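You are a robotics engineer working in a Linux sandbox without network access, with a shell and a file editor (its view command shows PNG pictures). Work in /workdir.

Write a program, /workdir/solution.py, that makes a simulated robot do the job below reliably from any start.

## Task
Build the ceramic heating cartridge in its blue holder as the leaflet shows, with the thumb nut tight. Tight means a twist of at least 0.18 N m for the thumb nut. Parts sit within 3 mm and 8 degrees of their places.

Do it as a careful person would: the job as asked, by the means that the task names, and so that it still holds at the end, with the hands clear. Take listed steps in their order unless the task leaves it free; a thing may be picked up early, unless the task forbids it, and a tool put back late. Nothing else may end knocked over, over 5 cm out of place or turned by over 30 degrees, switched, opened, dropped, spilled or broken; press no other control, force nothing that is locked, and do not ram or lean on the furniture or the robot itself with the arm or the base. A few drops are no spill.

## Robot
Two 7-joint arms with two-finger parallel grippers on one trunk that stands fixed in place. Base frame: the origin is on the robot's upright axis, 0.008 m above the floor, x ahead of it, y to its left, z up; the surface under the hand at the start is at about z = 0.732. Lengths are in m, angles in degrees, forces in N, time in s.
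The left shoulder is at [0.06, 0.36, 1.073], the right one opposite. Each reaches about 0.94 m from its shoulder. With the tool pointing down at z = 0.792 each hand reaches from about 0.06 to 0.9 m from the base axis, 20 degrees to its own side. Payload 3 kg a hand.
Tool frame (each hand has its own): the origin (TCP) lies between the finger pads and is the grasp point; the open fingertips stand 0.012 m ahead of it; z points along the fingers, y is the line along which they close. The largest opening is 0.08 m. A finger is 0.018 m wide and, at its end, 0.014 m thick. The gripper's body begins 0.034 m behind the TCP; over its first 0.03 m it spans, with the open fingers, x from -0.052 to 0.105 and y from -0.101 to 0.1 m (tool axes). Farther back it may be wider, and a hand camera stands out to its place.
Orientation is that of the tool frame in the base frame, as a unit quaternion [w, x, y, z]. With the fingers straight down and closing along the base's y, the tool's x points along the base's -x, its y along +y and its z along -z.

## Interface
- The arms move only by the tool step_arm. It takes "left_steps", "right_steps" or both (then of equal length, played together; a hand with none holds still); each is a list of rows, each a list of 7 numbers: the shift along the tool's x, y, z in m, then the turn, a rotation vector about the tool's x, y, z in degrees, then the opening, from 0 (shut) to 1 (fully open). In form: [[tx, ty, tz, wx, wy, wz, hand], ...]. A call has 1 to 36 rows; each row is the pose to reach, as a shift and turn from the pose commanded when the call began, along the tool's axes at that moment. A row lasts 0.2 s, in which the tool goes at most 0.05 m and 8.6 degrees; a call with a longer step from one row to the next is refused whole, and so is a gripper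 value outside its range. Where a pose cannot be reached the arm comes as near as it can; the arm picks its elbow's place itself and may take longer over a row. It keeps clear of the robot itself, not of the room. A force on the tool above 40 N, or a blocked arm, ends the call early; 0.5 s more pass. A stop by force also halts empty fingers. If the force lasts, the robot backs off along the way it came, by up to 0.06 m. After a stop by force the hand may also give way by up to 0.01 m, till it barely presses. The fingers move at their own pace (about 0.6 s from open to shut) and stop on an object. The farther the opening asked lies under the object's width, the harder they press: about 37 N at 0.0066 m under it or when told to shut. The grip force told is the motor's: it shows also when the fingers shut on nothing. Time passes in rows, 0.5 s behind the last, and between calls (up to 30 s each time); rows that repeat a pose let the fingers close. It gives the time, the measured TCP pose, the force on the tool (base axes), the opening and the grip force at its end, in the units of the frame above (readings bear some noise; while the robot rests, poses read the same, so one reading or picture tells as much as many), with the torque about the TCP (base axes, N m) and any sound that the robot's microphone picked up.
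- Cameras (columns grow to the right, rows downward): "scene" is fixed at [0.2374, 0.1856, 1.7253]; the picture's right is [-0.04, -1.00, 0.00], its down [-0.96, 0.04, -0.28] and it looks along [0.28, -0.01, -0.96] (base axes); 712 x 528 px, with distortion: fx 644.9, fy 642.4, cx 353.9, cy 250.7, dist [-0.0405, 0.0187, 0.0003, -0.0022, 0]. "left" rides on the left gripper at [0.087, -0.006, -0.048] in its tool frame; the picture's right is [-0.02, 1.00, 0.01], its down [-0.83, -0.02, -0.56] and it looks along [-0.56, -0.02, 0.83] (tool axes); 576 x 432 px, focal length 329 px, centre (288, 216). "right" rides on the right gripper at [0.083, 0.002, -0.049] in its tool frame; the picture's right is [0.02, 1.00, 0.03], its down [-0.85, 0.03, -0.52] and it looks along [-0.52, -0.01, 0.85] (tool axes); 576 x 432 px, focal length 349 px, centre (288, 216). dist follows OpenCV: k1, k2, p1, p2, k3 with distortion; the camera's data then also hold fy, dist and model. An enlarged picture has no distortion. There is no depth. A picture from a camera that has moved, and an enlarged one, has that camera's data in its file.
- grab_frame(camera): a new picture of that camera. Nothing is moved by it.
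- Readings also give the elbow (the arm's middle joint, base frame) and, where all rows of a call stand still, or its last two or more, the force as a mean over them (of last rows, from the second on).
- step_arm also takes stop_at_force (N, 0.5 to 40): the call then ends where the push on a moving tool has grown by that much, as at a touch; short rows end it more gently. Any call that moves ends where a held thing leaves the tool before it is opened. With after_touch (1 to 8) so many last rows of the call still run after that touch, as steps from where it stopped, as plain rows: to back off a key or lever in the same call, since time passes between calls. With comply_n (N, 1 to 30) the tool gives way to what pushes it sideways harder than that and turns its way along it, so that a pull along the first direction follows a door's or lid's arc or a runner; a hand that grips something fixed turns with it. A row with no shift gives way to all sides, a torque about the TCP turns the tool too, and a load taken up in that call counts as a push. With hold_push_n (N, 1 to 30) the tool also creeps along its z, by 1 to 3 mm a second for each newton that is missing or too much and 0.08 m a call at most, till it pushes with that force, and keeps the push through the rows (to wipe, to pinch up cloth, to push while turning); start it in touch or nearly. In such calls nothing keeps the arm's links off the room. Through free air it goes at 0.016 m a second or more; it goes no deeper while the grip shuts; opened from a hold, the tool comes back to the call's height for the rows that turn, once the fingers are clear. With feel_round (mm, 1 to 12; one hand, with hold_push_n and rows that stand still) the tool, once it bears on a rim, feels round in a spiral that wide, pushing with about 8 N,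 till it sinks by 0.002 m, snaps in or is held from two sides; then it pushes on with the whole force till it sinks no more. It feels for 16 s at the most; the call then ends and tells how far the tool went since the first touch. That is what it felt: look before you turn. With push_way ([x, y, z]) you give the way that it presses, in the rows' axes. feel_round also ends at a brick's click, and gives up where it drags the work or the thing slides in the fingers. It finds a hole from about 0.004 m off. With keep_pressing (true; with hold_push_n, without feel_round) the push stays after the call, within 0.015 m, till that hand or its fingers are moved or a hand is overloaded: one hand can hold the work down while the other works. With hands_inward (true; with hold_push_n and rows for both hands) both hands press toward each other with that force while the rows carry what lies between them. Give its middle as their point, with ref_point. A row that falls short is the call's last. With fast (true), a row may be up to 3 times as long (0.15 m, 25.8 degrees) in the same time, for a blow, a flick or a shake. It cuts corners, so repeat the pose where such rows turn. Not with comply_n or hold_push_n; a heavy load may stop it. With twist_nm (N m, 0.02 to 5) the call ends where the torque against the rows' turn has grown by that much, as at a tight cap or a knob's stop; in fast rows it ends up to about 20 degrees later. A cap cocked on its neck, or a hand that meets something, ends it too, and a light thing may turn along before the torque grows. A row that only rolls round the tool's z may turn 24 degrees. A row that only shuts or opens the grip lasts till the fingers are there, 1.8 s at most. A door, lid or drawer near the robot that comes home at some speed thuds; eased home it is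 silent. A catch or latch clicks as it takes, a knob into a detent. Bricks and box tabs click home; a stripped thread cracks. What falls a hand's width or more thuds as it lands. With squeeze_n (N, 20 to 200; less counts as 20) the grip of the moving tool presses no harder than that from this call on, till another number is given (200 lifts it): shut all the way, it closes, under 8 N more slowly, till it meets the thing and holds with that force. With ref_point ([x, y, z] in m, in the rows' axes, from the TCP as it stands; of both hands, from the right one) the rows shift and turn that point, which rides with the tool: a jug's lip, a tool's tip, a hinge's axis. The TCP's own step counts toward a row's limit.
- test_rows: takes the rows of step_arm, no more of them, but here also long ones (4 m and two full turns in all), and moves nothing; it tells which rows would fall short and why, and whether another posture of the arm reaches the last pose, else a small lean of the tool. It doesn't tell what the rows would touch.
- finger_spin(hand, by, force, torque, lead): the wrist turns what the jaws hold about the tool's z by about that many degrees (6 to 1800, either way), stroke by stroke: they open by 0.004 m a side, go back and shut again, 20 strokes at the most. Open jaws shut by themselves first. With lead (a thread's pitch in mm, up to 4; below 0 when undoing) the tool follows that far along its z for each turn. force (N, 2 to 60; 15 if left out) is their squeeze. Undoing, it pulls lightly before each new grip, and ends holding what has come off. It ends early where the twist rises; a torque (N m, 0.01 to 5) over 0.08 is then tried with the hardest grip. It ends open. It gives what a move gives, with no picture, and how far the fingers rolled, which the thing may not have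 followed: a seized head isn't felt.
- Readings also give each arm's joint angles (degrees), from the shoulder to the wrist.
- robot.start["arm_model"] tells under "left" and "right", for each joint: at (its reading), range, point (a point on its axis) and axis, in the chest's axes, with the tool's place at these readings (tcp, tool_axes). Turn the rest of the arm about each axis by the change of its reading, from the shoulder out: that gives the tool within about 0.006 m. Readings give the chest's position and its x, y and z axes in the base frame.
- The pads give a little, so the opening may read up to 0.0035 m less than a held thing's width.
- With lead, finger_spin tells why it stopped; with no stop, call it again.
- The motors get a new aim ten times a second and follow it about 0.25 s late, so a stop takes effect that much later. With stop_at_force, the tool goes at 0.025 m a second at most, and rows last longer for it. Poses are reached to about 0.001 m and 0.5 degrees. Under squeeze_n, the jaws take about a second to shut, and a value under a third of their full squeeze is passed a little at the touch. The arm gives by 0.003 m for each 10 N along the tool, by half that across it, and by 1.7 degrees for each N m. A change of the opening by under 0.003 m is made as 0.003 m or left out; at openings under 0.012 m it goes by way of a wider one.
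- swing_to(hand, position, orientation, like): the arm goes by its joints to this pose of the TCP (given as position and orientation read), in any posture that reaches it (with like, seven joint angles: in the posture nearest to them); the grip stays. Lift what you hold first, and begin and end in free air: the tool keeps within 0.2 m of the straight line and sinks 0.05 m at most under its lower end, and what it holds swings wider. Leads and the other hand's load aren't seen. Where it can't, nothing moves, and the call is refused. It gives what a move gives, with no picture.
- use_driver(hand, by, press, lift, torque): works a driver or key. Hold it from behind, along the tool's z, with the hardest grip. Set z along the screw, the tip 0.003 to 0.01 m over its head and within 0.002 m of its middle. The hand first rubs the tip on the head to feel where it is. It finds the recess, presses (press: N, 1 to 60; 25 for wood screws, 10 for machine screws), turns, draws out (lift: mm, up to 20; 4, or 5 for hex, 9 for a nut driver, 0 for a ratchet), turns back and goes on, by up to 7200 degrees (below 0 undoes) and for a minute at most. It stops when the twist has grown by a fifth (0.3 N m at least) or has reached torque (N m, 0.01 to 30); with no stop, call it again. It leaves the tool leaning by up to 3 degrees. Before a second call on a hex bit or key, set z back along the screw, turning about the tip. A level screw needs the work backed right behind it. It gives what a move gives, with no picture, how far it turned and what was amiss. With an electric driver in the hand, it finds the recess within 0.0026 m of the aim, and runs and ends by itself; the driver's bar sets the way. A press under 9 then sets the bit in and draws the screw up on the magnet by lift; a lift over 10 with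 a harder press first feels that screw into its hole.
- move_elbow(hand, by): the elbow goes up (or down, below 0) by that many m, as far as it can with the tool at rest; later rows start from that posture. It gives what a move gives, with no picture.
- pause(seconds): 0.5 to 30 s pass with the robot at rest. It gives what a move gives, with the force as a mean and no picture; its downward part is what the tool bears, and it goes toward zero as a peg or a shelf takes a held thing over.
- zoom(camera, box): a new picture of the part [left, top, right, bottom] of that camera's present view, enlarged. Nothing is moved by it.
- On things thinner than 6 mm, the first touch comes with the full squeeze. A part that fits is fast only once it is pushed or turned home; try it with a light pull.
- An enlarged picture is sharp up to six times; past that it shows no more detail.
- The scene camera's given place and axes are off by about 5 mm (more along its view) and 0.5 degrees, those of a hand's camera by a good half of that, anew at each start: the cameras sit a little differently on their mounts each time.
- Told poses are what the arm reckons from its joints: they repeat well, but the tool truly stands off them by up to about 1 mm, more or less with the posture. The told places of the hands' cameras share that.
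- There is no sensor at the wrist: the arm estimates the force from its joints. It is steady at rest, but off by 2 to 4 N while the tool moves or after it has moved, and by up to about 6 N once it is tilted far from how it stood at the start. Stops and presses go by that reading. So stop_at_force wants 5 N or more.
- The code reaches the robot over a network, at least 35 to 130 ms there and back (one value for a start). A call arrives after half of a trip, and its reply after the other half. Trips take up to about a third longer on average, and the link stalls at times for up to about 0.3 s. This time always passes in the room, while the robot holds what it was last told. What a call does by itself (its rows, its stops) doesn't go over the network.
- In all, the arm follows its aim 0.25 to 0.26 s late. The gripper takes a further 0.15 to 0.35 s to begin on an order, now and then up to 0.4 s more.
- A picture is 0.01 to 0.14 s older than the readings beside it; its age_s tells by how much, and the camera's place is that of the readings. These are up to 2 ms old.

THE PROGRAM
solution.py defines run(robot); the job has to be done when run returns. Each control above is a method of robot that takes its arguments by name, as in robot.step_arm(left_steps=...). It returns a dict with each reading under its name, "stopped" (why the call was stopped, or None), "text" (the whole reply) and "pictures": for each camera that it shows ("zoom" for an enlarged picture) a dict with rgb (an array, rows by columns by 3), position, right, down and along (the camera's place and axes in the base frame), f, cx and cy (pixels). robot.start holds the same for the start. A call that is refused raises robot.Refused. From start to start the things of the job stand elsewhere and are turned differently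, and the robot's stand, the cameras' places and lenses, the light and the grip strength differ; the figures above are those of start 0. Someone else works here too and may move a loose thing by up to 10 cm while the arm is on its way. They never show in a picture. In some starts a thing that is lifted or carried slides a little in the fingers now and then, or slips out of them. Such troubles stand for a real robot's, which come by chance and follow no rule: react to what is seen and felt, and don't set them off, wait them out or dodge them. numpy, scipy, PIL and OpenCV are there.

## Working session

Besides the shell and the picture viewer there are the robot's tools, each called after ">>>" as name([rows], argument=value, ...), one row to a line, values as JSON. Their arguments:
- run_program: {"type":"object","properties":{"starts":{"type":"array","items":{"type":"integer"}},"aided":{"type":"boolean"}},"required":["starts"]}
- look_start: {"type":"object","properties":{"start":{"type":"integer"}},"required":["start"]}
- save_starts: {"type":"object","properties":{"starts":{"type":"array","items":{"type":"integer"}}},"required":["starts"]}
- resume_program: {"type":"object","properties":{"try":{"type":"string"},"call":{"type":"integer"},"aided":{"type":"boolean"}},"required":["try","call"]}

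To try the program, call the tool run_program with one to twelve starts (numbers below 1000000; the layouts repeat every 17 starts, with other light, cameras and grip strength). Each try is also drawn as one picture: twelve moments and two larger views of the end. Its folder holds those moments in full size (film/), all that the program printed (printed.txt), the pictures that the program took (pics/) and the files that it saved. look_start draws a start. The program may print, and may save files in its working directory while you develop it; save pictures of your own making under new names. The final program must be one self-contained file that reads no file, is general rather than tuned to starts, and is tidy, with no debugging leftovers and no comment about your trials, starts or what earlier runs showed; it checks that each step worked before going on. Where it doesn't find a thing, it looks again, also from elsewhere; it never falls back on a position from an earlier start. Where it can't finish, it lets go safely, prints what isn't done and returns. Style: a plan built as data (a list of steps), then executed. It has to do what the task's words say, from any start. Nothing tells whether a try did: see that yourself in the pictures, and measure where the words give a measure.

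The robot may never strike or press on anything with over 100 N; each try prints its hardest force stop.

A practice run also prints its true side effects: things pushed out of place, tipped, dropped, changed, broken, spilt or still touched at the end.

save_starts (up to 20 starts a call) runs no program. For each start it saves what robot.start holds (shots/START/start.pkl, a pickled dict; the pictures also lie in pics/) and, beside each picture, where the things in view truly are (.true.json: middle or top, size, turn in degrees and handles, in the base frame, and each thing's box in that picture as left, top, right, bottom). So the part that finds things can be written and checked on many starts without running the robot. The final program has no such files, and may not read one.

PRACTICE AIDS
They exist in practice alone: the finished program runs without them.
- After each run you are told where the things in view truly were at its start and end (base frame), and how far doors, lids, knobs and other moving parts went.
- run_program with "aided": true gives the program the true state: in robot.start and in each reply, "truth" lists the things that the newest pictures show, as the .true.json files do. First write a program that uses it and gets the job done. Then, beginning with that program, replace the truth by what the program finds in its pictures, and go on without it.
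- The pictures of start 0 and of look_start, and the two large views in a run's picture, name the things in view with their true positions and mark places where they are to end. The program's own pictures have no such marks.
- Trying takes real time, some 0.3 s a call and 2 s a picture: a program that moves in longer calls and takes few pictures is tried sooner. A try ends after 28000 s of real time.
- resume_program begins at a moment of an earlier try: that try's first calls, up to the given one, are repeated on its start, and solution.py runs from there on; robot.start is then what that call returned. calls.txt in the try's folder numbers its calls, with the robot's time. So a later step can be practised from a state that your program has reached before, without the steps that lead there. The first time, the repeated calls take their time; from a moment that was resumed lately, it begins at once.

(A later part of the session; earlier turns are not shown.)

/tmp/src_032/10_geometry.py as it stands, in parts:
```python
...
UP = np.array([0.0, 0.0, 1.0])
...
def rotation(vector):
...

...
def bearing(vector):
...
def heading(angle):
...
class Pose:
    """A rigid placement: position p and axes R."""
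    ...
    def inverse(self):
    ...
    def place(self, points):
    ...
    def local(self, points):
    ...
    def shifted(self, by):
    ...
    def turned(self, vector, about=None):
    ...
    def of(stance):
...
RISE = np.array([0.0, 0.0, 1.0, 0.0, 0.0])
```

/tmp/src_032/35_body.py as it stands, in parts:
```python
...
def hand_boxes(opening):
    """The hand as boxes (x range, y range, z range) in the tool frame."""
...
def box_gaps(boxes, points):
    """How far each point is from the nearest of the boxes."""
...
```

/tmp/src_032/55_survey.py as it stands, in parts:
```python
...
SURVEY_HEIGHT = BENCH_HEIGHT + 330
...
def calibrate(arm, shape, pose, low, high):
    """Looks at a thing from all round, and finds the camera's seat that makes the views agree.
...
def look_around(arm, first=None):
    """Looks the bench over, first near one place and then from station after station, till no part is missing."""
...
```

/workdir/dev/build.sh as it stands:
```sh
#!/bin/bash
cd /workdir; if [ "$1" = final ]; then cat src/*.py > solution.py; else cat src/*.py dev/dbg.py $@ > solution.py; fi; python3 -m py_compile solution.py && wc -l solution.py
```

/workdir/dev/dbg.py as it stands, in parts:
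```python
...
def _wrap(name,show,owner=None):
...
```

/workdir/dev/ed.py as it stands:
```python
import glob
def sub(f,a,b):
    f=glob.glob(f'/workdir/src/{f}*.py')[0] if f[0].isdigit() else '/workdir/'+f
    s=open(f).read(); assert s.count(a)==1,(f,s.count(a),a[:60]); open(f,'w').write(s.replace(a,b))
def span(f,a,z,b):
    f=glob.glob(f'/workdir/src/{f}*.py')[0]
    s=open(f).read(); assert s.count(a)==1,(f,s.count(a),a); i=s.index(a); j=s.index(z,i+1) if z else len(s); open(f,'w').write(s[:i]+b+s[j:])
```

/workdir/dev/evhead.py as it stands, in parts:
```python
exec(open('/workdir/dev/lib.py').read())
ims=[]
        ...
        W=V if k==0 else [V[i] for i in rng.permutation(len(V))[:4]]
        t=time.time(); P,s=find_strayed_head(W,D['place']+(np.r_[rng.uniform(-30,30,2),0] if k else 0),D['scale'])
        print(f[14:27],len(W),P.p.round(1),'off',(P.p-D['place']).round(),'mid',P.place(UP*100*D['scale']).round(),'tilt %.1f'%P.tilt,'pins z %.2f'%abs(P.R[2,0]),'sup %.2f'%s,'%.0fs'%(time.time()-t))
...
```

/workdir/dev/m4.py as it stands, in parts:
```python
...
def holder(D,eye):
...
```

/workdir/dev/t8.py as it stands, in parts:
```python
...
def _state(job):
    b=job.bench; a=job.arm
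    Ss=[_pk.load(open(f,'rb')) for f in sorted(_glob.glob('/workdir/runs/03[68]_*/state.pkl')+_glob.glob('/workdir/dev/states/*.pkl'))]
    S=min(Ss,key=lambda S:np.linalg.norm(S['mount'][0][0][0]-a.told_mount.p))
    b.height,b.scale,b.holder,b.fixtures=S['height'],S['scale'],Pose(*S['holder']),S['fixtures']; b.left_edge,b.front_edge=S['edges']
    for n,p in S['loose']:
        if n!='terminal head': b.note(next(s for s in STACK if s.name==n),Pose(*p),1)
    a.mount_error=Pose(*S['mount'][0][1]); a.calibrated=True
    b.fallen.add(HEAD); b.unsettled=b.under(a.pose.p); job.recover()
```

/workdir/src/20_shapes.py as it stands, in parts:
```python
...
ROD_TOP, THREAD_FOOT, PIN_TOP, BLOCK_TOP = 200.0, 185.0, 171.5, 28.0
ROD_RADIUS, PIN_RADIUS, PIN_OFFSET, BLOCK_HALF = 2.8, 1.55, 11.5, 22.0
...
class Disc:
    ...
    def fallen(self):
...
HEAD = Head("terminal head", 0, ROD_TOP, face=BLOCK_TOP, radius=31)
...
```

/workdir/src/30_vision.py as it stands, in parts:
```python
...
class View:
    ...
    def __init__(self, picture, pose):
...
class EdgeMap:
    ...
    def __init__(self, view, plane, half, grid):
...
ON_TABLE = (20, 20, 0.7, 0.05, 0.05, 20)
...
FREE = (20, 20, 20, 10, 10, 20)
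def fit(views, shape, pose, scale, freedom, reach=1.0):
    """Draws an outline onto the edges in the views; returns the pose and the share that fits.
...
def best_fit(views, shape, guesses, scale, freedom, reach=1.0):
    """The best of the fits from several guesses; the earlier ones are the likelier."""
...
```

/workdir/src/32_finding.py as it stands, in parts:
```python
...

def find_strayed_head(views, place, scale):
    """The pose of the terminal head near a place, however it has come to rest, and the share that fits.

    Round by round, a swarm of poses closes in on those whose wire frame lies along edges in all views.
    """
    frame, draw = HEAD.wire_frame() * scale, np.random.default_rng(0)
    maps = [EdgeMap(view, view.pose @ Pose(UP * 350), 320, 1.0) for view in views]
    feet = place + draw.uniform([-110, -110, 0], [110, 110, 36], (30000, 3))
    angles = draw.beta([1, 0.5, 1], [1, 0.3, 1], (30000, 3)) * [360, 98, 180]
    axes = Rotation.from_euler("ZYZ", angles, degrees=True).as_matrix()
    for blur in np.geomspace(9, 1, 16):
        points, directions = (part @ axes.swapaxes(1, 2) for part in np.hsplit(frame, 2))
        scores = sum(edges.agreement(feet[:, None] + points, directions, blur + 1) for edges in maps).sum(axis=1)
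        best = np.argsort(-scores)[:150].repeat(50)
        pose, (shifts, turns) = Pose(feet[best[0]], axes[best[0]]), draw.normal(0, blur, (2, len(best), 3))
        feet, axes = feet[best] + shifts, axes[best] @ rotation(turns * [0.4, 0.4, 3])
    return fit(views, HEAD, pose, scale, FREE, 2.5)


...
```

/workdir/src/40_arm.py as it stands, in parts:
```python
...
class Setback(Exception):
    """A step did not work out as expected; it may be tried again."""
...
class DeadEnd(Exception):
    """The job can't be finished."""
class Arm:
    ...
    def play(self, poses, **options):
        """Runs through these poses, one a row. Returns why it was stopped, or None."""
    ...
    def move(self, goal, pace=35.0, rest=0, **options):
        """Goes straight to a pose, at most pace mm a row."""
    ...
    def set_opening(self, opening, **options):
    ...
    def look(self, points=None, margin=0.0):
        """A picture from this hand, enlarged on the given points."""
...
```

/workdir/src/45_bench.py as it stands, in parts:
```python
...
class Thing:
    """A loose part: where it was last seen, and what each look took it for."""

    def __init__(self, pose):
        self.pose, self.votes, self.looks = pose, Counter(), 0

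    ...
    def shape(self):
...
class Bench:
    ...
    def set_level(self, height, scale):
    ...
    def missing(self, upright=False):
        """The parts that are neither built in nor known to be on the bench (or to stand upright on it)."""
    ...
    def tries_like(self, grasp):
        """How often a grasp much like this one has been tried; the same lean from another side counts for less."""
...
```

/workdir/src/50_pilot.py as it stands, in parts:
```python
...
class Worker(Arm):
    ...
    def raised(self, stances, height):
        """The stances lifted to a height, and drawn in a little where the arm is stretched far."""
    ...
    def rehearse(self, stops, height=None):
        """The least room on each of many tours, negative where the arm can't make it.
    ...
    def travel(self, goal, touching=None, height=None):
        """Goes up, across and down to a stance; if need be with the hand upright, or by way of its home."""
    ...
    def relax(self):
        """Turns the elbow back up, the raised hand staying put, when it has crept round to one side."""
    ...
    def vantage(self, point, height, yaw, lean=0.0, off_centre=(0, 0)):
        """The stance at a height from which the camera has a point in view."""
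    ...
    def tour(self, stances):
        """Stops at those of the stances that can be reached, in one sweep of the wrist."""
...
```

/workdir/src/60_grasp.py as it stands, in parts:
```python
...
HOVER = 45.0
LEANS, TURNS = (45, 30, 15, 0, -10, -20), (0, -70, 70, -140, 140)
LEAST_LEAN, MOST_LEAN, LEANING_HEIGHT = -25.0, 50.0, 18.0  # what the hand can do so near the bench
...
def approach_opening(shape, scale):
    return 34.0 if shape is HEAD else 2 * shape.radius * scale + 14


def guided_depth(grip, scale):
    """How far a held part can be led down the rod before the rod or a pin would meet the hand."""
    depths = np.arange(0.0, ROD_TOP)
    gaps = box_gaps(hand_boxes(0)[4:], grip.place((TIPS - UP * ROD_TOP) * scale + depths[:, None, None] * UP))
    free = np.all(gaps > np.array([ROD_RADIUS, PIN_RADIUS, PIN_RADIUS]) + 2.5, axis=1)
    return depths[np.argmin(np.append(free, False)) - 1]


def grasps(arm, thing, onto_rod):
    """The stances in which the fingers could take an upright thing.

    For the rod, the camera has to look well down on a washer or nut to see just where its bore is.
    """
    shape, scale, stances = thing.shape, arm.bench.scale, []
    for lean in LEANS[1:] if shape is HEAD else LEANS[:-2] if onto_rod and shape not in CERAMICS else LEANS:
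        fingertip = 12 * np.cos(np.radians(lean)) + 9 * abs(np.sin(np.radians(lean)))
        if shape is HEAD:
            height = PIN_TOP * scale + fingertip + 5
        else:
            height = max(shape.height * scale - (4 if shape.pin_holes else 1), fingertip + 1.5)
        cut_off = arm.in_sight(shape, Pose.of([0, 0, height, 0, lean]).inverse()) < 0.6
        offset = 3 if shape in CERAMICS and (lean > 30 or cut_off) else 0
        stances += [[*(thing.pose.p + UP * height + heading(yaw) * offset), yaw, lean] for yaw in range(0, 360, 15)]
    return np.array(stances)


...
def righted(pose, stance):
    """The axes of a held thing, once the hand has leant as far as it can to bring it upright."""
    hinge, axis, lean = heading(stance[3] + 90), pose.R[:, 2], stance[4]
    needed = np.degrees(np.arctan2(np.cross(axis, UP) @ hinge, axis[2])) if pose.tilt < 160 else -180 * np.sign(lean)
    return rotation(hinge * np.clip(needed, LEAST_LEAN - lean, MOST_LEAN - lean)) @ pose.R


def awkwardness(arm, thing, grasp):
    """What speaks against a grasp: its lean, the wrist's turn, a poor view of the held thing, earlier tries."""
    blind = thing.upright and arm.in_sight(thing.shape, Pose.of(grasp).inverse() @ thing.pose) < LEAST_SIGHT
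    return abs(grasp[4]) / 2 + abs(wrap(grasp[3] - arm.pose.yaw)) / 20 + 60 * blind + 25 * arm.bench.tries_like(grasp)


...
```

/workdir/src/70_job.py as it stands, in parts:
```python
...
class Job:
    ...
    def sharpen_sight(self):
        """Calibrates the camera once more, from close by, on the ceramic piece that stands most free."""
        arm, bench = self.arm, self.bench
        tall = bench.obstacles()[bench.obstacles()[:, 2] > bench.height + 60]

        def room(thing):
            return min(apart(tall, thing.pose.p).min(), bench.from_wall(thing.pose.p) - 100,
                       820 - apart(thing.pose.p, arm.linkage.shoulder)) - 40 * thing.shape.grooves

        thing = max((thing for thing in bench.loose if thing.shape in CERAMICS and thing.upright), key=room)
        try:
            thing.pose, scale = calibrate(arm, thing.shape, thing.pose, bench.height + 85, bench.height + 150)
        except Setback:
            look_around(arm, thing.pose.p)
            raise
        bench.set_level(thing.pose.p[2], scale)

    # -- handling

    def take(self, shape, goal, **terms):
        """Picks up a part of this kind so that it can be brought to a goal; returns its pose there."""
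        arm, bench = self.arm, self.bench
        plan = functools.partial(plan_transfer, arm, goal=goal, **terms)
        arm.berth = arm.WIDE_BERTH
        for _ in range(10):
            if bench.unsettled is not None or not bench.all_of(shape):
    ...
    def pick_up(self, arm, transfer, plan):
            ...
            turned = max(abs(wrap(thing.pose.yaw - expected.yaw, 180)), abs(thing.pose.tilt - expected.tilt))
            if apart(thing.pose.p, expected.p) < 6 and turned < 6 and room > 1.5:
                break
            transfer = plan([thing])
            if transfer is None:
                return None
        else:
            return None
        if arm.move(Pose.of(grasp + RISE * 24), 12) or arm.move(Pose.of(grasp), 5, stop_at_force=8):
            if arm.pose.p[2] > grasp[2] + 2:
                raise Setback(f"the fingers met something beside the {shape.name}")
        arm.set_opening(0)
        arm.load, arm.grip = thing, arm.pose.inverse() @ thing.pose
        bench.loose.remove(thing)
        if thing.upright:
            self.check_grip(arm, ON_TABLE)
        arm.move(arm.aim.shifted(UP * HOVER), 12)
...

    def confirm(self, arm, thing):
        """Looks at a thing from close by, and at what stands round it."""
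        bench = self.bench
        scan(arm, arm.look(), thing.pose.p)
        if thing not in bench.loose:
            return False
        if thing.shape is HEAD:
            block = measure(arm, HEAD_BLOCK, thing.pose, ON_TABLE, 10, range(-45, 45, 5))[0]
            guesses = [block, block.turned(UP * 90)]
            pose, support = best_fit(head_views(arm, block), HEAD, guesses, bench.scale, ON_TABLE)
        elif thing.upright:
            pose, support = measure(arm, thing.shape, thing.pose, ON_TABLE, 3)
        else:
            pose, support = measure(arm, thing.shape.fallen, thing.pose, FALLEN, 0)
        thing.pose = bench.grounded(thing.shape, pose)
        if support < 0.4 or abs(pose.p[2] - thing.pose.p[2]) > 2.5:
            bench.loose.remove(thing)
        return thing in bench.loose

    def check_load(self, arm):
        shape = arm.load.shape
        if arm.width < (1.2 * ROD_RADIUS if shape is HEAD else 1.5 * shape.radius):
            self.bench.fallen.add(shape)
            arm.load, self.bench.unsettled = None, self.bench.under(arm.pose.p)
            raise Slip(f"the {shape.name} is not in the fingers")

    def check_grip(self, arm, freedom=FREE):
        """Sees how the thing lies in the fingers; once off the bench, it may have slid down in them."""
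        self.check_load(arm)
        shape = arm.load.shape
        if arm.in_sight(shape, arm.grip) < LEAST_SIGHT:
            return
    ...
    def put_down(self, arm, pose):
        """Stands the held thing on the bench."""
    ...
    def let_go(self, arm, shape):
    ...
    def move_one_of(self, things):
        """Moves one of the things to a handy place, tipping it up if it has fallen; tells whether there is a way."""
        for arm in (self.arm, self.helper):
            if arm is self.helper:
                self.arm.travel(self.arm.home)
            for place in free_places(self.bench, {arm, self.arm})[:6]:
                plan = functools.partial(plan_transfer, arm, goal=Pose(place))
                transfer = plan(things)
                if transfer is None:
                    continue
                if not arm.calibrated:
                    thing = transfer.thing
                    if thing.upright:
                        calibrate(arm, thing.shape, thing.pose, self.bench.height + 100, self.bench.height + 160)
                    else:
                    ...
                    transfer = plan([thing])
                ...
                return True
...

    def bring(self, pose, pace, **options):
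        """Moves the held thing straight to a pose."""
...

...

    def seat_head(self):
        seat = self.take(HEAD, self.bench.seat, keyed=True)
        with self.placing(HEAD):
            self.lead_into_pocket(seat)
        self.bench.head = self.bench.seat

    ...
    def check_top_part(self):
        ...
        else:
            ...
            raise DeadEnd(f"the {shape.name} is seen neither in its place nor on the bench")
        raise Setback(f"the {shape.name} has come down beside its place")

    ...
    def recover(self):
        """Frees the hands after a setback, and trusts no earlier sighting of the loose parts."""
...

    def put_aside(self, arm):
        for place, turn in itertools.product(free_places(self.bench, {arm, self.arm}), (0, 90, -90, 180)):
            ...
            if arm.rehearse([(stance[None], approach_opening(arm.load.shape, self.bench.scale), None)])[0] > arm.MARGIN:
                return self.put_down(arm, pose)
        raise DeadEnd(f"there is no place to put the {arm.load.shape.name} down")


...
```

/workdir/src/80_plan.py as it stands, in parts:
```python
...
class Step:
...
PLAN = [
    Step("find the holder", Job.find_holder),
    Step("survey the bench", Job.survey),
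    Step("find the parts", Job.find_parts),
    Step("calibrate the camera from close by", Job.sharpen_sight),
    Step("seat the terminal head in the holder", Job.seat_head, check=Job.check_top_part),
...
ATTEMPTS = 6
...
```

View /tmp/m.jpg

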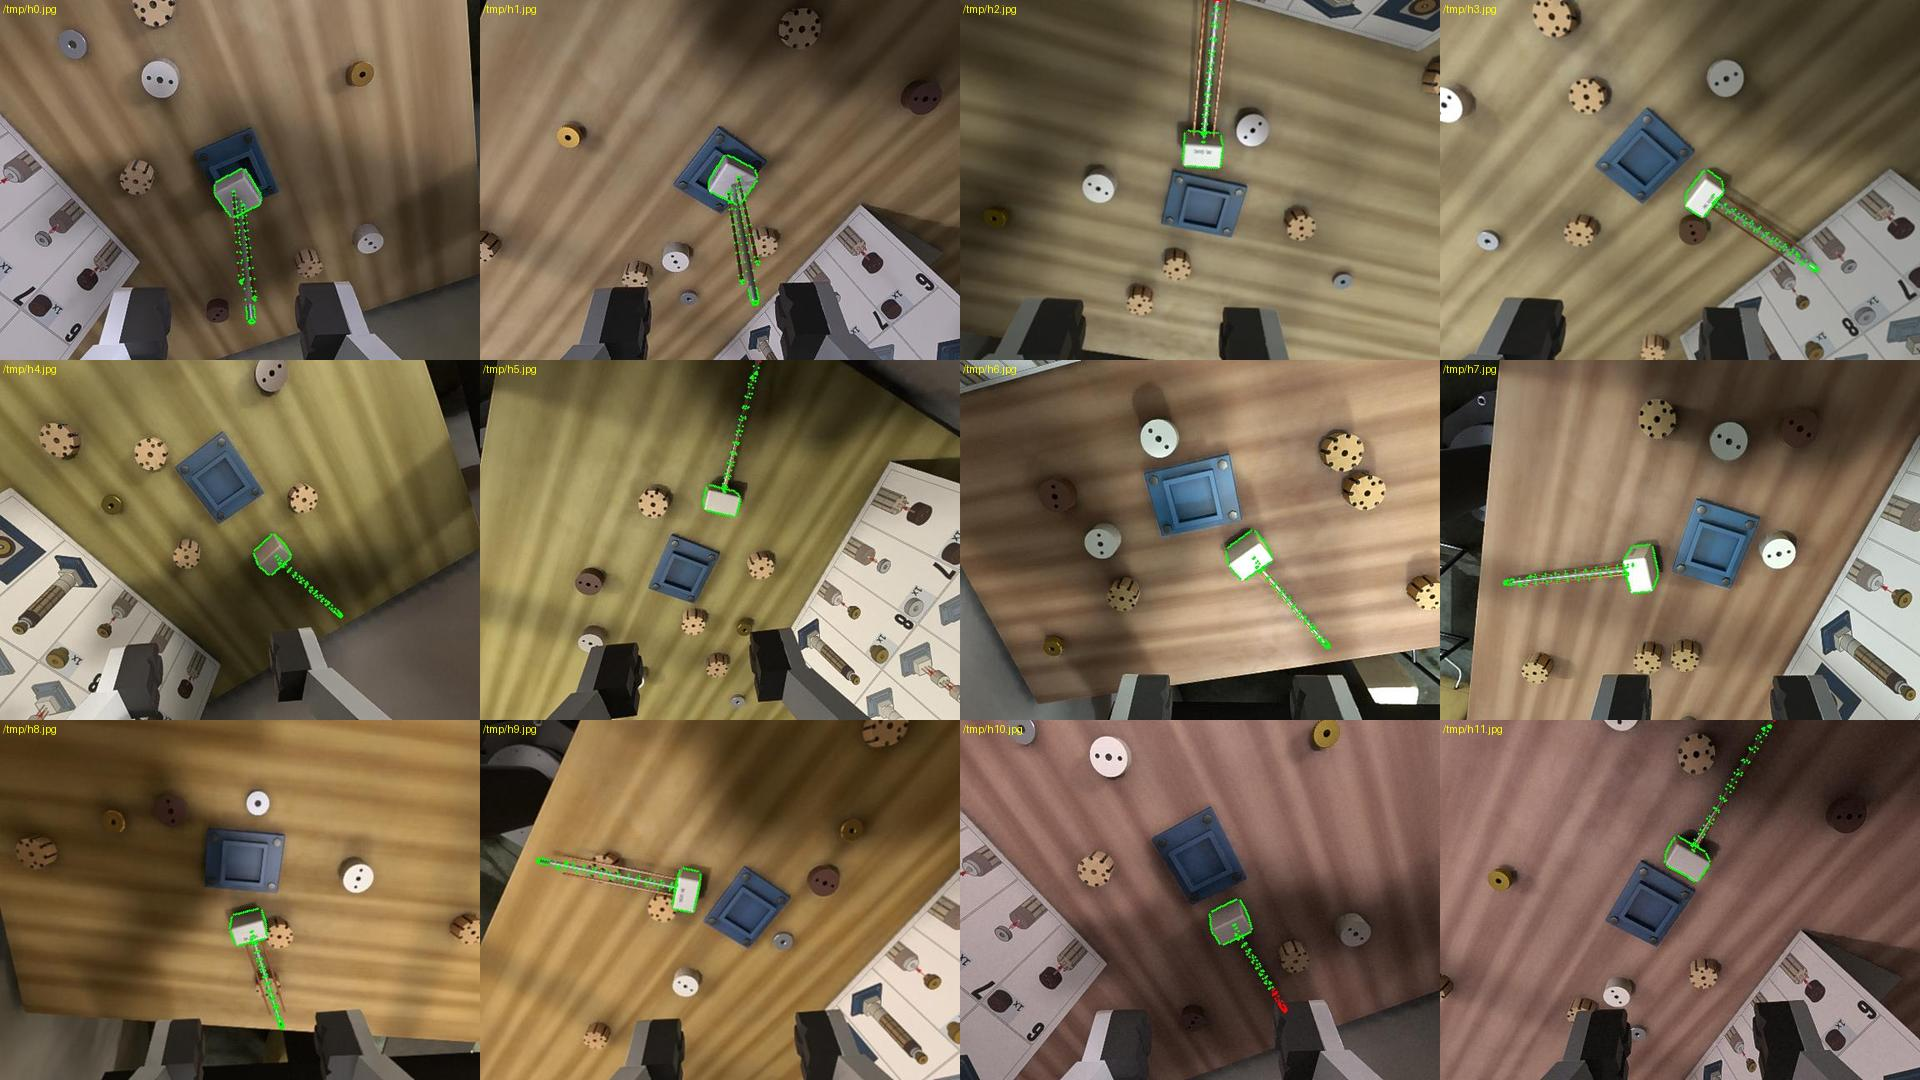

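```bash
cd /workdir && cat > /tmp/e.py <<'EOF'
import sys; sys.path.insert(0,'/workdir/dev')
from ed import *
span('32','    feet = place + draw.uniform','    for blur in np.geomspace','''    angles = draw.beta([1, 0.5, 1], [1, 0.3, 1], (count, 3)) * [360, 98, 180]
    axes = Rotation.from_euler("ZYZ", angles, degrees=True).as_matrix()
    behind = axes[..., 2] * [1, 1, 0] * draw.beta(0.3, 1, (count, 1)) * ROD_TOP
    feet = place - behind + draw.uniform([-80, -80, 0], [80, 80, 36], (count, 3))
''')
sub('32','def find_strayed_head(views, place, scale):','def find_strayed_head(views, place, scale, count=30000):')
sub('32','np.random.default_rng(0)','np.random.default_rng()')
sub('32','    return fit(views, HEAD, pose, scale, FREE, 2.5)','    return best_fit(views, HEAD, [pose, pose @ Pose(R=rotation(UP * 90))], scale, FREE, 2.5)')
sub('60','''        fingertip = 12 * np.cos(np.radians(lean)) + 9 * abs(np.sin(np.radians(lean)))
''','')
sub('60','PIN_TOP * scale + fingertip + 5','PIN_TOP * scale + fingertip_depth(lean) + 5')
sub('60','fingertip + 1.5)','fingertip_depth(lean) + 1.5)')
sub('60','''def guided_depth(''','''def fingertip_depth(lean):
    return 12 * np.cos(np.radians(lean)) + 9 * abs(np.sin(np.radians(lean)))


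def guided_depth(''')
sub('60','np.clip(needed, LEAST_LEAN - lean, MOST_LEAN - lean)','np.clip(needed, min(LEAST_LEAN - lean, 0), max(MOST_LEAN - lean, 0))')
sub('60','return 34.0 if shape is HEAD','return 38.0 if shape is HEAD')
sub('60','''def awkwardness(''','''def raising_arc(arm, pose):
    """The stances in which the hand can take a strayed head by its rod and tip it up over its block's edge."""
    bench, yaw, arcs, costs = arm.bench, bearing(pose.R[:, 2]), [], []
    hinge, bulk = heading(yaw - 90), bench.bulk(HEAD, pose)[:, :3]
    edge = pose.p + np.cross(pose.R[:, 2], hinge) * BLOCK_HALF * bench.scale
    for from_tip, turn, lean in itertools.product((12, 40, 60, 80, 100), (0, 180), LEANS):
        x, y, z = pose.place(UP * (ROD_TOP - from_tip) * bench.scale)
        grasp = Pose.of([x, y, max(z, bench.height + fingertip_depth(lean) + 1.5), yaw + turn, lean])
        if z > bench.height + 6 and box_gaps(hand_boxes(0)[4:], grasp.local(bulk)).min() > 6:
            arcs.append([grasp.turned(hinge * angle, edge).stance for angle in np.linspace(0, pose.tilt, 22)])
            costs.append(from_tip + max(abs(lean), abs(arcs[-1][-1][4])) + 40 * bench.tries_like(grasp.stance))
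    stops = list(np.swapaxes(arcs, 0, 1)[::3])
    stops = [arm.raised(stops[0], bench.travel_height), *stops, stops[-1] + RISE * HOVER]
    free = arm.rehearse([(stop, approach_opening(HEAD, bench.scale), None) for stop in stops], bench.height) > 1
    if not free.any():
        raise Setback("the hand can't get at the fallen terminal head")
    return arcs[np.argmin(np.where(free, costs, np.inf))]


def awkwardness(''')
span('70','        if arm.move(Pose.of(grasp + RISE * 24), 12)','    def confirm(','''        self.close_on(arm, thing, grasp)
        if thing.upright:
            self.check_grip(arm, ON_TABLE)
        arm.move(arm.aim.shifted(UP * HOVER), 12)
        self.check_load(arm)
        return transfer

    def close_on(self, arm, thing, grasp):
        if arm.move(Pose.of(grasp + RISE * 24), 12) or arm.move(Pose.of(grasp), 5, stop_at_force=8):
            if arm.pose.p[2] > grasp[2] + 2:
                raise Setback(f"the fingers met something beside the {thing.shape.name}")
        arm.set_opening(0)
        arm.load, arm.grip = thing, arm.pose.inverse() @ thing.pose
        self.bench.loose = [other for other in self.bench.loose if other is not thing]

''')
sub('70','''    def bring(self, pose, pace, **options):''','''    def stand_head_up(self):
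        """Looks where the terminal head has come down, and stands it on the bench if it isn't standing there."""
        arm, bench = self.arm, self.bench
        for _ in range(3):
            stances = [arm.vantage(bench.unsettled + UP * 30, SURVEY_HEIGHT, yaw, 10) for yaw in range(0, 360, 60)]
            views = [arm.look() for _ in itertools.chain([arm.pose], arm.tour(stances))]
            pose, support = find_strayed_head(views, bench.unsettled, bench.scale)
            if support < 0.4 or pose.tilt < 3 and pose.p[2] < bench.height + 3:
                return
            arm.relax()
            grasp, *arc = raising_arc(arm, pose)
            bench.grasps_tried = np.vstack([bench.grasps_tried, grasp])
            arm.opening = approach_opening(HEAD, bench.scale)
            arm.travel(grasp + RISE * HOVER)
            self.close_on(arm, Thing(pose, HEAD), grasp)
            arm.play([Pose.of(stance) for stance in arc])
            arm.move(arm.aim.shifted(UP * HOVER), 12)
            self.check_load(arm)
            self.put_aside(arm)

    def bring(self, pose, pace, **options):''')
sub('70','''    def seat_head(self):
''','''    def seat_head(self):
        if self.bench.unsettled is not None and HEAD in self.bench.missing():
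            self.stand_head_up()
''')
sub('70','''                return self.put_down(arm, pose)
''','''                self.bench.unsettled = place
                return self.put_down(arm, pose)
''')
span('70','''        if shape is HEAD:
            bench.head = None''','''        raise Setback(f"the {shape.name} has come down''','''        bench.fallen.add(shape)
        if shape is HEAD:
            bench.head, bench.unsettled = None, bench.holder.p
        else:
            bench.stack.pop()
            look_around(self.arm, bench.holder.p)
            if shape in bench.missing():
                raise DeadEnd(f"the {shape.name} is seen neither in its place nor on the bench")
''')
sub('45','''    def __init__(self, pose):
        self.pose, self.votes, self.looks = pose, Counter(), 0''','''    def __init__(self, pose, *shapes):
        self.pose, self.votes, self.looks = pose, Counter(shapes), 0''')
# stale knowledge
span('70','''        try:
            thing.pose, scale = calibrate(''','''    # -- handling''','''        scale = self.calibrate_on(arm, thing)
        bench.set_level(thing.pose.p[2], scale)

    def calibrate_on(self, arm, thing):
        """Calibrates a hand's camera on an upright part and returns the kit's scale; a part that has gone is sought."""
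        bench = self.bench
        try:
            thing.pose, scale = calibrate(arm, thing.shape, thing.pose, bench.height + 85, bench.height + 150)
        except Setback:
            self.helper.travel(self.helper.home)
            bench.loose.remove(thing)
            look_around(self.arm, thing.pose.p)
            raise
        return scale

''')
sub('70','''calibrate(arm, thing.shape, thing.pose, self.bench.height + 100, self.bench.height + 160)''','''self.calibrate_on(arm, thing)''')
sub('70','''    def put_aside(self, arm):''','''    def start_afresh(self):
        """Forgets where the loose parts were, and looks the whole bench over again."""
        self.bench.loose = []
        look_around(self.arm)

    def put_aside(self, arm):''')
sub('80','''                job.recover()
            step.action''','''                job.recover()
            if attempt == ATTEMPTS // 2 and job.bench.loose:
                job.start_afresh()
            step.action''')
EOF
python3 /tmp/e.py; sed -i 's/rng.uniform(-30,30,2),0\] if k else 0)/[rng.uniform(-30,30,2),(P.R[:2,2]*170),-P.R[:2,2]*250+[0,1]][k-1],0] if k else 0)/' dev/evhead.py; python3 dev/evhead.py 4 | cut -c1-130
cat > dev/t8b.py <<'EOF'
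_wrap('raising_arc',lambda r,*a:(r[0],r[-1]))
PLAN[:]=[Step('state',_state),PLAN[4]]
EOF
dev/build.sh dev/t8.py dev/t8b.py
```

```text
039_start141/ 5 [594.2 184.  765.9] off [10. 12. 19.] mid [594. 184. 864.] tilt 0.1 pins z 0.00 sup 0.86 3s
039_start141/ 4 [594.4 184.  765.9] off [10. 12. 19.] mid [594. 184. 865.] tilt 0.1 pins z 0.00 sup 0.87 2s
039_start141/ 4 [593.8 184.1 765.8] off [ 9. 12. 19.] mid [594. 184. 864.] tilt 0.0 pins z 0.00 sup 0.89 2s
039_start141/ 4 [594.3 184.  765.9] off [10. 12. 20.] mid [594. 184. 865.] tilt 0.1 pins z 0.00 sup 0.83 2s
040_start1002 5 [683.5  81.8 758. ] off [23.  0. 22.] mid [781.  83. 768.] tilt 84.0 pins z 0.00 sup 0.77 3s
040_start1002 4 [683.5  81.9 758. ] off [23.  0. 22.] mid [781.  83. 769.] tilt 83.8 pins z 0.00 sup 0.75 2s
040_start1002 4 [683.5  81.8 758.1] off [23.  0. 22.] mid [781.  83. 768.] tilt 84.1 pins z 0.00 sup 0.75 2s
040_start1002 4 [533.2 296.  710.5] off [-127.  214.  -25.] mid [521. 202. 737.] tilt 74.2 pins z 0.85 sup 0.21 2s
041_start1003 5 [539.3 331.1 752.6] off [-21.  38.  21.] mid [517. 429. 746.] tilt 93.6 pins z 1.00 sup 0.72 3s
041_start1003 4 [539.3 331.  752.3] off [-21.  38.  20.] mid [517. 429. 746.] tilt 93.5 pins z 1.00 sup 0.76 2s
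041_start1003 4 [539.2 331.  752.1] off [-21.  37.  20.] mid [517. 429. 746.] tilt 93.3 pins z 1.00 sup 0.73 2s
041_start1003 4 [587.  118.4 726.4] off [  27. -175.   -6.] mid [583. 219. 727.] tilt 89.9 pins z 0.97 sup 0.24 2s
042_start1004 5 [521.8 258.1 763.5] off [-13. -51.  26.] mid [437. 194. 753.] tilt 95.6 pins z 1.00 sup 0.58 3s
042_start1004 4 [521.9 258.4 763.6] off [-13. -50.  26.] mid [438. 193. 756.] tilt 94.0 pins z 1.00 sup 0.67 2s
042_start1004 4 [521.8 258.2 763.7] off [-13. -51.  26.] mid [437. 195. 754.] tilt 95.0 pins z 1.00 sup 0.57 2s
042_start1004 4 [728.5 452.  745.4] off [194. 143.   7.] mid [753. 349. 737.] tilt 94.8 pins z 0.80 sup 0.32 2s
043_start1005 5 [541.1 167.5 753.7] off [-30.  -5.  23.] mid [441. 144. 755.] tilt 89.0 pins z 0.01 sup 0.58 3s
043_start1005 4 [541.6 167.1 753.1] off [-29.  -6.  22.] mid [441. 144. 755.] tilt 88.8 pins z 0.03 sup 0.59 2s
043_start1005 4 [541.4 167.5 752.5] off [-30.  -5.  21.] mid [441. 144. 756.] tilt 88.0 pins z 0.01 sup 0.58 2s
043_start1005 4 [820.5 296.4 688.1] off [250. 123. -43.] mid [774. 221. 741.] tilt 58.9 pins z 0.69 sup 0.20 2s
044_start1008 5 [595.3 243.8 773.2] off [-14.  34.  25.] mid [603. 342. 767.] tilt 93.5 pins z 1.00 sup 0.67 3s
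044_start1008 4 [595.3 243.9 773.2] off [-14.  34.  25.] mid [603. 342. 767.] tilt 93.4 pins z 1.00 sup 0.68 2s
044_start1008 4 [595.5 243.7 773.2] off [-14.  34.  25.] mid [603. 342. 767.] tilt 93.5 pins z 1.00 sup 0.65 3s
044_start1008 4 [610.5  52.  777.1] off [   1. -158.   29.] mid [623. 149. 766.] tilt 96.4 pins z 0.96 sup 0.20 3s
2119 solution.py
```

>>> resume_program(try="036_start1004", call=142, aided=true)

```text
start 1004: the program ran to its end; ended at 262 s after 92 calls; force stops 1, the hardest at 44 N; side effects: none; picture: runs/045_start1004/film.png
truly, at the start (base frame, m): terminal head middle [0.487, 0.299, 0.844], turned 32.0 degrees; white spacer middle [0.526, 0.437, 0.749], turned 0.0 degrees; white spacer middle [0.652, 0.352, 0.749], turned -136.0 degrees; wound segment middle [0.445, 0.01, 0.749], turned -142.0 degrees; wound segment middle [0.585, 0.115, 0.749], turned 157.0 degrees; wound segment middle [0.445, 0.42, 0.749], turned -104.0 degrees; wound segment middle [0.631, 0.146, 0.749], turned -117.0 degrees; brown end piece middle [0.588, 0.486, 0.747], turned -3.0 degrees; thick washer middle [0.708, 0.016, 0.742], turned 120.0 degrees; thumb nut middle [0.356, 0.538, 0.747], turned 14.0 degrees; copper short element middle [0.879, -0.063, 0.804], turned -79.0 degrees; round cover middle [0.83, -0.276, 0.904], turned -79.0 degrees; small boiler middle [0.84, -0.274, 0.814], turned -79.0 degrees; cartridge leaflet middle [0.847, 0.398, 0.88], turned -79.0 degrees
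truly, at the end (base frame, m): terminal head middle [0.58, 0.317, 0.852], turned 102.0 degrees; white spacer middle [0.526, 0.437, 0.749], turned 0.0 degrees; white spacer middle [0.652, 0.352, 0.749], turned -136.0 degrees; wound segment middle [0.445, 0.01, 0.749], turned -142.0 degrees; wound segment middle [0.585, 0.115, 0.749], turned 157.0 degrees; wound segment middle [0.445, 0.42, 0.749], turned -104.0 degrees; wound segment middle [0.631, 0.146, 0.749], turned -117.0 degrees; brown end piece middle [0.588, 0.486, 0.747], turned -3.0 degrees; thick washer middle [0.708, 0.016, 0.742], turned 120.0 degrees; thumb nut middle [0.356, 0.538, 0.747], turned 14.0 degrees; cartridge leaflet middle [0.847, 0.398, 0.88], turned -79.0 degrees
```

```bash
cd /workdir && grep -A18 -m1 "RAISING" runs/045_start1004/log.txt | cut -c1-200; grep "fit#.*strayed\|stopped" runs/045_start1004/log.txt | cut -c1-170
```

```text
  RAISING_ARC (array([ 387.48,  155.08,  754.33, -142.43,   45.  ]), array([ 549.63,  279.84,  909.63, -142.43,  -51.37])) (0.2s)
#17 t=185.4 l step_arm n=23  p=[ 411.1  182.4 1022.3] yaw -95.6 lean 36.8 w=37.0 g=0.0 F=[3.7 3.7 0. ] M=0.09 q=[ 26 -11  13 139 -28  76 -43]  
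#18 t=188.8 l step_arm n=14  p=[386.6 156.1 799.4] yaw -142.3 lean 44.8 w=37.0 g=0.0 F=[1.4 2.9 2.5] M=-0.04 q=[ 29  16  15 151 -86  48 -20]  
#19 t=189.7 l step_arm n=2  p=[387.2 154.9 778.2] yaw -142.2 lean 44.8 w=37.0 g=0.1 F=[1.7 2.  4. ] M=-0.01 q=[ 30  20  14 149 -88  49 -16]  
#20 t=191.3 l step_arm n=5 {'stop_at_force': 8} p=[387.1 155.  754.2] yaw -142.6 lean 45.3 w=37.0 g=0.0 F=[1.5 2.8 3.2] M=0.05 q=[ 30  25  14 147 -92  50 -13]  
#21 t=192.9 l step_arm n=3  p=[387.  155.  754.2] yaw -142.6 lean 45.3 w=5.6 g=29.7 F=[1.2 3.1 3.4] M=0.11 q=[ 30  25  14 147 -92  50 -12]  
#22 t=197.6 l step_arm n=21  p=[534.8 265.2 925.4] yaw -142.5 lean -43.3 w=5.6 g=30.1 F=[ 0.5  1.5 -4.7] M=-0.07 q=[  -7   20    8  114   23   82 -151] stopped in row 21 (left hand): the force on the 
#23 t=199.0 l step_arm n=4  p=[534.7 265.4 969.8] yaw -142.5 lean -43.8 w=5.6 g=29.8 F=[-0.4  0.4 -5.3] M=-0.07 q=[  -7   17    9  113   23   87 -149]  ['stops so far: 1, the hardest at 44 N']
#24 t=202.0 l step_arm n=12  p=[462.2 116.7 955.2] yaw -142.5 lean -43.8 w=5.6 g=30.3 F=[ 0.1  1.4 -3.8] M=0.15 q=[   2   11   17  125   33   75 -141]  ['stops so far: 1, the hardest at 44 N']
#25 t=203.2 l step_arm n=3  p=[462.  118.1 922.9] yaw -142.4 lean -43.4 w=5.6 g=30.1 F=[ 0.6  1.5 -4. ] M=0.04 q=[   2   14   17  126   34   70 -143]  ['stops so far: 1, the hardest at 44 N']
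#26 t=205.2 l step_arm n=7 {'stop_at_force': 6} p=[462.3 117.7 909.1] yaw -142.4 lean -44.0 w=5.6 g=30.0 F=[ 1.3  0.7 -3.4] M=0.06 q=[   2   16   17  126   34   69 -144]  ['stops so far: 1, the hardes
#27 t=206.8 l step_arm n=3  p=[462.2 117.7 909.1] yaw -142.4 lean -44.0 w=37.6 g=0.1 F=[ 1.3  0.6 -1.6] M=-0.02 q=[   2   16   17  126   34   69 -144]  ['stops so far: 1, the hardest at 44 N']
#28 t=208.2 l step_arm n=4  p=[462.1 118.  953.9] yaw -142.6 lean -43.9 w=37.6 g=0.1 F=[ 0.   0.5 -4.1] M=-0.1 q=[   1   11   17  125   34   74 -142]  ['stops so far: 1, the hardest at 44 N']
#30 t=211.2 l step_arm n=12  p=[ 525.2  102.9 1062. ] yaw 179.7 lean 9.9 w=37.6 g=0.0 F=[1.2 0.6 1.4] M=-0.11 q=[   8   -7   22  130   -3   48 -148]  ['stops so far: 1, the hardest at 44 N']
#32 t=212.7 l swing_to n=0  p=[ 525.3  103.  1061.7] yaw 179.9 lean 9.9 w=37.6 g=0.1 F=[0.5 0.4 1.6] M=0.11 q=[  28   -6    2  130   -6   48 -146]  ['stops so far: 1, the hardest at 44 N']
#33 t=215.1 l step_arm n=9  p=[ 517.9  162.  1062.1] yaw -120.0 lean 9.9 w=37.6 g=0.1 F=[2.  0.6 0.5] M=0.03 q=[ 22  -8   4 130 -11  58 -88]  ['stops so far: 1, the hardest at 44 N']
#35 t=217.6 l step_arm n=9  p=[ 462.7  183.9 1062.1] yaw -60.1 lean 10.2 w=37.6 g=0.2 F=[ 2.2  0.9 -0.9] M=0.04 q=[ 18 -13   8 133  -4  68 -33]  ['stops so far: 1, the hardest at 44 N']
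#37 t=220.1 l step_arm n=9  p=[ 416.4  148.6 1061.7] yaw 0.4 lean 9.9 w=37.6 g=0.1 F=[ 3.3  2.  -0.8] M=0.06 q=[ 15 -18  13 137   9  69  23]  ['stops so far: 1, the hardest at 44 N']
#39 t=222.6 l step_arm n=9  p=[ 424.1   89.7 1062.1] yaw 59.9 lean 10.2 w=37.6 g=0.0 F=[-0.5  3.3 -1. ] M=0.07 q=[ 10 -17  22 137  19  60  81]  ['stops so far: 1, the hardest at 44 N']
  fit#1 find_strayed_head terminal head <[521.55 258.23 763.72] yaw 37.6 tilt 96.4> sup 0.56 moved [-0.48 -1.07 -0.58] [0.56, 0.46]
#22 t=197.6 l step_arm n=21  p=[534.8 265.2 925.4] yaw -142.5 lean -43.3 w=5.6 g=30.1 F=[ 0.5  1.5 -4.7] M=-0.07 q=[  -7   20    8  114   23   82 -151] stopped in row 21 
  fit#2 find_strayed_head terminal head <[465.5  119.17 738.11] yaw 37.1 tilt 0.1> sup 0.69 moved [-0.54  0.34  1.09] [0.69, 0.54]
#87 t=256.6 l step_arm n=9 {'stop_at_force': 6} p=[581.1 316.1 945.8] yaw 94.0 lean -0.2 w=5.8 g=30.2 F=[ 0.4  0.1 -0.1] M=-0.02 q=[ 13   6  -8 132   1  43  98] stopped i
#88 t=257.9 l step_arm n=3 {'stop_at_force': 6} p=[581.3 316.8 945.4] yaw 94.1 lean 0.2 w=5.8 g=30.0 F=[ 0.1  0.7 -0.4] M=0.0 q=[ 12   6  -8 131   2  43  98] stopped in r
```

```bash
cd /workdir && cat > /tmp/e.py <<'EOF'
import sys; sys.path.insert(0,'/workdir/dev')
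from ed import *
sub('60','''    """The stances in which the hand can take a strayed head by its rod and tip it up over its block's edge."""
''','''    """The stances in which the hand takes a strayed head by its rod and tips it up over its block's edge.

    As the head comes upright it is lifted, so that its underside doesn't bear on the holder or on a part.
    """
''')
sub('60','''            arcs.append([grasp.turned(hinge * angle, edge).stance for angle in np.linspace(0, pose.tilt, 22)])
''','''            arcs.append([grasp.turned(hinge * pose.tilt * share, edge).stance + RISE * HOVER * share ** 4
                         for share in np.linspace(0, 1, 22)])
''')
sub('60','''    stops = [arm.raised(stops[0], bench.travel_height), *stops, stops[-1] + RISE * HOVER]
''','''    stops.insert(0, arm.raised(stops[0], bench.travel_height))
''')
sub('70','''            arm.play([Pose.of(stance) for stance in arc])
            arm.move(arm.aim.shifted(UP * HOVER), 12)
            self.check_load(arm)
''','''            if arm.play([Pose.of(stance) for stance in arc], stop_at_force=15):
                self.let_go(arm, HEAD)
                raise Setback("the terminal head would not come up")
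            self.check_load(arm)
''')
EOF
python3 /tmp/e.py; dev/build.sh dev/t8.py dev/t8b.py; sed -n '/def stand_head_up/,/def bring/p' src/70_job.py
```

```text
2124 solution.py
    def stand_head_up(self):
        """Looks where the terminal head has come down, and stands it on the bench if it isn't standing there."""
        arm, bench = self.arm, self.bench
        for _ in range(3):
            stances = [arm.vantage(bench.unsettled + UP * 30, SURVEY_HEIGHT, yaw, 10) for yaw in range(0, 360, 60)]
            views = [arm.look() for _ in itertools.chain([arm.pose], arm.tour(stances))]
            pose, support = find_strayed_head(views, bench.unsettled, bench.scale)
            if support < 0.4 or pose.tilt < 3 and pose.p[2] < bench.height + 3:
                return
            arm.relax()
            grasp, *arc = raising_arc(arm, pose)
            bench.grasps_tried = np.vstack([bench.grasps_tried, grasp])
            arm.opening = approach_opening(HEAD, bench.scale)
            arm.travel(grasp + RISE * HOVER)
            self.close_on(arm, Thing(pose, HEAD), grasp)
            if arm.play([Pose.of(stance) for stance in arc], stop_at_force=15):
                self.let_go(arm, HEAD)
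                raise Setback("the terminal head would not come up")
            self.check_load(arm)
            self.put_aside(arm)

    def bring(self, pose, pace, **options):
```

>>> resume_program(try="036_start1004", call=142, aided=true)

```text
start 1004: the program ran to its end; ended at 270 s after 96 calls; force stops 0; side effects: none; picture: runs/046_start1004/film.png
truly, at the start (base frame, m): terminal head middle [0.487, 0.299, 0.844], turned 32.0 degrees; white spacer middle [0.526, 0.437, 0.749], turned 0.0 degrees; white spacer middle [0.652, 0.352, 0.749], turned -136.0 degrees; wound segment middle [0.445, 0.01, 0.749], turned -142.0 degrees; wound segment middle [0.585, 0.115, 0.749], turned 157.0 degrees; wound segment middle [0.445, 0.42, 0.749], turned -104.0 degrees; wound segment middle [0.631, 0.146, 0.749], turned -117.0 degrees; brown end piece middle [0.588, 0.486, 0.747], turned -3.0 degrees; thick washer middle [0.708, 0.016, 0.742], turned 120.0 degrees; thumb nut middle [0.356, 0.538, 0.747], turned 14.0 degrees; copper short element middle [0.879, -0.063, 0.804], turned -79.0 degrees; round cover middle [0.83, -0.276, 0.904], turned -79.0 degrees; small boiler middle [0.84, -0.274, 0.814], turned -79.0 degrees; cartridge leaflet middle [0.847, 0.398, 0.88], turned -79.0 degrees
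truly, at the end (base frame, m): terminal head middle [0.58, 0.317, 0.852], turned 101.0 degrees; white spacer middle [0.526, 0.437, 0.749], turned 0.0 degrees; white spacer middle [0.652, 0.352, 0.749], turned -136.0 degrees; wound segment middle [0.445, 0.01, 0.749], turned -142.0 degrees; wound segment middle [0.585, 0.115, 0.749], turned 157.0 degrees; wound segment middle [0.445, 0.42, 0.749], turned -104.0 degrees; wound segment middle [0.631, 0.146, 0.749], turned -117.0 degrees; brown end piece middle [0.588, 0.486, 0.747], turned -3.0 degrees; thick washer middle [0.708, 0.016, 0.742], turned 120.0 degrees; thumb nut middle [0.356, 0.538, 0.747], turned 14.0 degrees; cartridge leaflet middle [0.847, 0.398, 0.88], turned -79.0 degrees
```

>>> resume_program(try="036_start1005", call=120, aided=true)

```text
start 1005: the program ran to its end; ended at 253 s after 94 calls; force stops 0; side effects: none; picture: runs/047_start1005/film.png
truly, at the start (base frame, m): terminal head middle [0.452, 0.193, 0.834], turned 123.0 degrees; white spacer middle [0.613, -0.2, 0.742], turned 119.0 degrees; white spacer middle [0.587, 0.015, 0.742], turned 167.0 degrees; wound segment middle [0.416, 0.141, 0.742], turned 167.0 degrees; wound segment middle [0.494, -0.156, 0.742], turned -136.0 degrees; wound segment middle [0.509, 0.124, 0.742], turned -106.0 degrees; wound segment middle [0.651, 0.437, 0.742], turned 6.0 degrees; brown end piece middle [0.691, 0.251, 0.74], turned -175.0 degrees; thick washer middle [0.691, 0.143, 0.735], turned 58.0 degrees; thumb nut middle [0.683, 0.324, 0.74], turned 81.0 degrees; copper short element middle [0.767, -0.294, 0.796], turned -99.0 degrees; small boiler middle [0.657, -0.479, 0.806], turned -99.0 degrees
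truly, at the end (base frame, m): terminal head middle [0.618, 0.166, 0.842], turned 81.0 degrees; white spacer middle [0.613, -0.2, 0.742], turned 119.0 degrees; white spacer middle [0.587, 0.015, 0.742], turned 167.0 degrees; wound segment middle [0.416, 0.141, 0.742], turned 167.0 degrees; wound segment middle [0.494, -0.156, 0.742], turned -136.0 degrees; wound segment middle [0.507, 0.122, 0.742], turned -103.0 degrees; brown end piece middle [0.691, 0.251, 0.74], turned -175.0 degrees; thick washer middle [0.691, 0.143, 0.735], turned 58.0 degrees; thumb nut middle [0.683, 0.324, 0.74], turned 81.0 degrees; round cover middle [0.647, -0.477, 0.895], turned -99.0 degrees; cartridge leaflet middle [0.939, 0.196, 0.871], turned -96.0 degrees; small boiler middle [0.657, -0.479, 0.806], turned -99.0 degrees; copper short element middle [0.767, -0.294, 0.796], turned -99.0 degrees
```

>>> resume_program(try="036_start1008", call=179, aided=true)

```text
start 1008: the program ran to its end; ended at 286 s after 84 calls; force stops 0; side effects: none; picture: runs/048_start1008/film.png
truly, at the start (base frame, m): terminal head middle [0.666, 0.293, 0.845], turned -27.0 degrees; white spacer middle [0.599, 0.027, 0.758], turned 140.0 degrees; white spacer middle [0.472, 0.362, 0.758], turned -71.0 degrees; wound segment middle [0.36, -0.082, 0.758], turned -65.0 degrees; wound segment middle [0.564, -0.033, 0.758], turned -3.0 degrees; wound segment middle [0.566, 0.36, 0.758], turned -144.0 degrees; wound segment middle [0.695, 0.112, 0.758], turned -52.0 degrees; brown end piece middle [0.735, 0.378, 0.756], turned -151.0 degrees; thick washer middle [0.659, -0.043, 0.751], turned 167.0 degrees; thumb nut middle [0.406, 0.13, 0.756], turned 48.0 degrees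; copper short element middle [0.762, -0.276, 0.815], turned -96.0 degrees; cartridge leaflet middle [0.871, 0.03, 0.872], turned -90.0 degrees
truly, at the end (base frame, m): terminal head middle [0.584, 0.173, 0.853], turned -96.0 degrees; white spacer middle [0.599, 0.027, 0.758], turned 140.0 degrees; white spacer middle [0.472, 0.362, 0.758], turned -71.0 degrees; wound segment middle [0.36, -0.082, 0.758], turned -65.0 degrees; wound segment middle [0.564, -0.033, 0.758], turned -3.0 degrees; wound segment middle [0.555, 0.359, 0.758], turned -142.0 degrees; wound segment middle [0.695, 0.112, 0.758], turned -52.0 degrees; brown end piece middle [0.735, 0.378, 0.756], turned -151.0 degrees; thick washer middle [0.659, -0.043, 0.751], turned 167.0 degrees; thumb nut middle [0.406, 0.13, 0.756], turned 48.0 degrees; round cover middle [0.653, -0.467, 0.918], turned -96.0 degrees; small boiler middle [0.664, -0.468, 0.825], turned -96.0 degrees; cartridge leaflet middle [0.871, 0.03, 0.872], turned -90.0 degrees; copper short element middle [0.762, -0.276, 0.815], turned -96.0 degrees
```

>>> resume_program(try="036_start1002", call=130, aided=true)

```text
start 1002: the program ran to its end; ended at 268 s after 113 calls; force stops 0; side effects: none; picture: runs/049_start1002/film.png
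truly, at the start (base frame, m): terminal head middle [0.775, 0.106, 0.834], turned 85.0 degrees; white spacer middle [0.636, 0.204, 0.746], turned -118.0 degrees; white spacer middle [0.402, 0.005, 0.746], turned 81.0 degrees; wound segment middle [0.6, -0.057, 0.746], turned 14.0 degrees; wound segment middle [0.523, 0.101, 0.746], turned 127.0 degrees; wound segment middle [0.799, -0.183, 0.746], turned -45.0 degrees; wound segment middle [0.457, 0.15, 0.746], turned -34.0 degrees; brown end piece middle [0.723, 0.026, 0.745], turned 140.0 degrees; thick washer middle [0.507, -0.144, 0.74], turned 65.0 degrees; thumb nut middle [0.582, 0.336, 0.745], turned 164.0 degrees; copper short element middle [0.771, -0.385, 0.803], turned -98.0 degrees; round cover middle [0.653, -0.57, 0.905], turned -98.0 degrees; small boiler middle [0.664, -0.571, 0.813], turned -98.0 degrees
truly, at the end (base frame, m): terminal head middle [0.615, 0.073, 0.842], turned 81.0 degrees; white spacer middle [0.636, 0.204, 0.746], turned -118.0 degrees; white spacer middle [0.402, 0.005, 0.746], turned 81.0 degrees; wound segment middle [0.6, -0.057, 0.746], turned 14.0 degrees; wound segment middle [0.523, 0.101, 0.746], turned 127.0 degrees; wound segment middle [0.799, -0.183, 0.746], turned -45.0 degrees; wound segment middle [0.457, 0.15, 0.746], turned -34.0 degrees; brown end piece middle [0.723, 0.026, 0.745], turned 140.0 degrees; thick washer middle [0.507, -0.144, 0.74], turned 65.0 degrees; thumb nut middle [0.582, 0.336, 0.745], turned 164.0 degrees; round cover middle [0.653, -0.57, 0.905], turned -98.0 degrees; cartridge leaflet middle [0.941, 0.033, 0.859], turned -98.0 degrees; small boiler middle [0.664, -0.571, 0.813], turned -98.0 degrees; copper short element middle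 [0.771, -0.385, 0.803], turned -98.0 degrees
Trouble with 'seat the terminal head in the holder': the hand can't get at the fallen terminal head
Trouble with 'seat the terminal head in the holder': the hand can't get at the fallen terminal head
```

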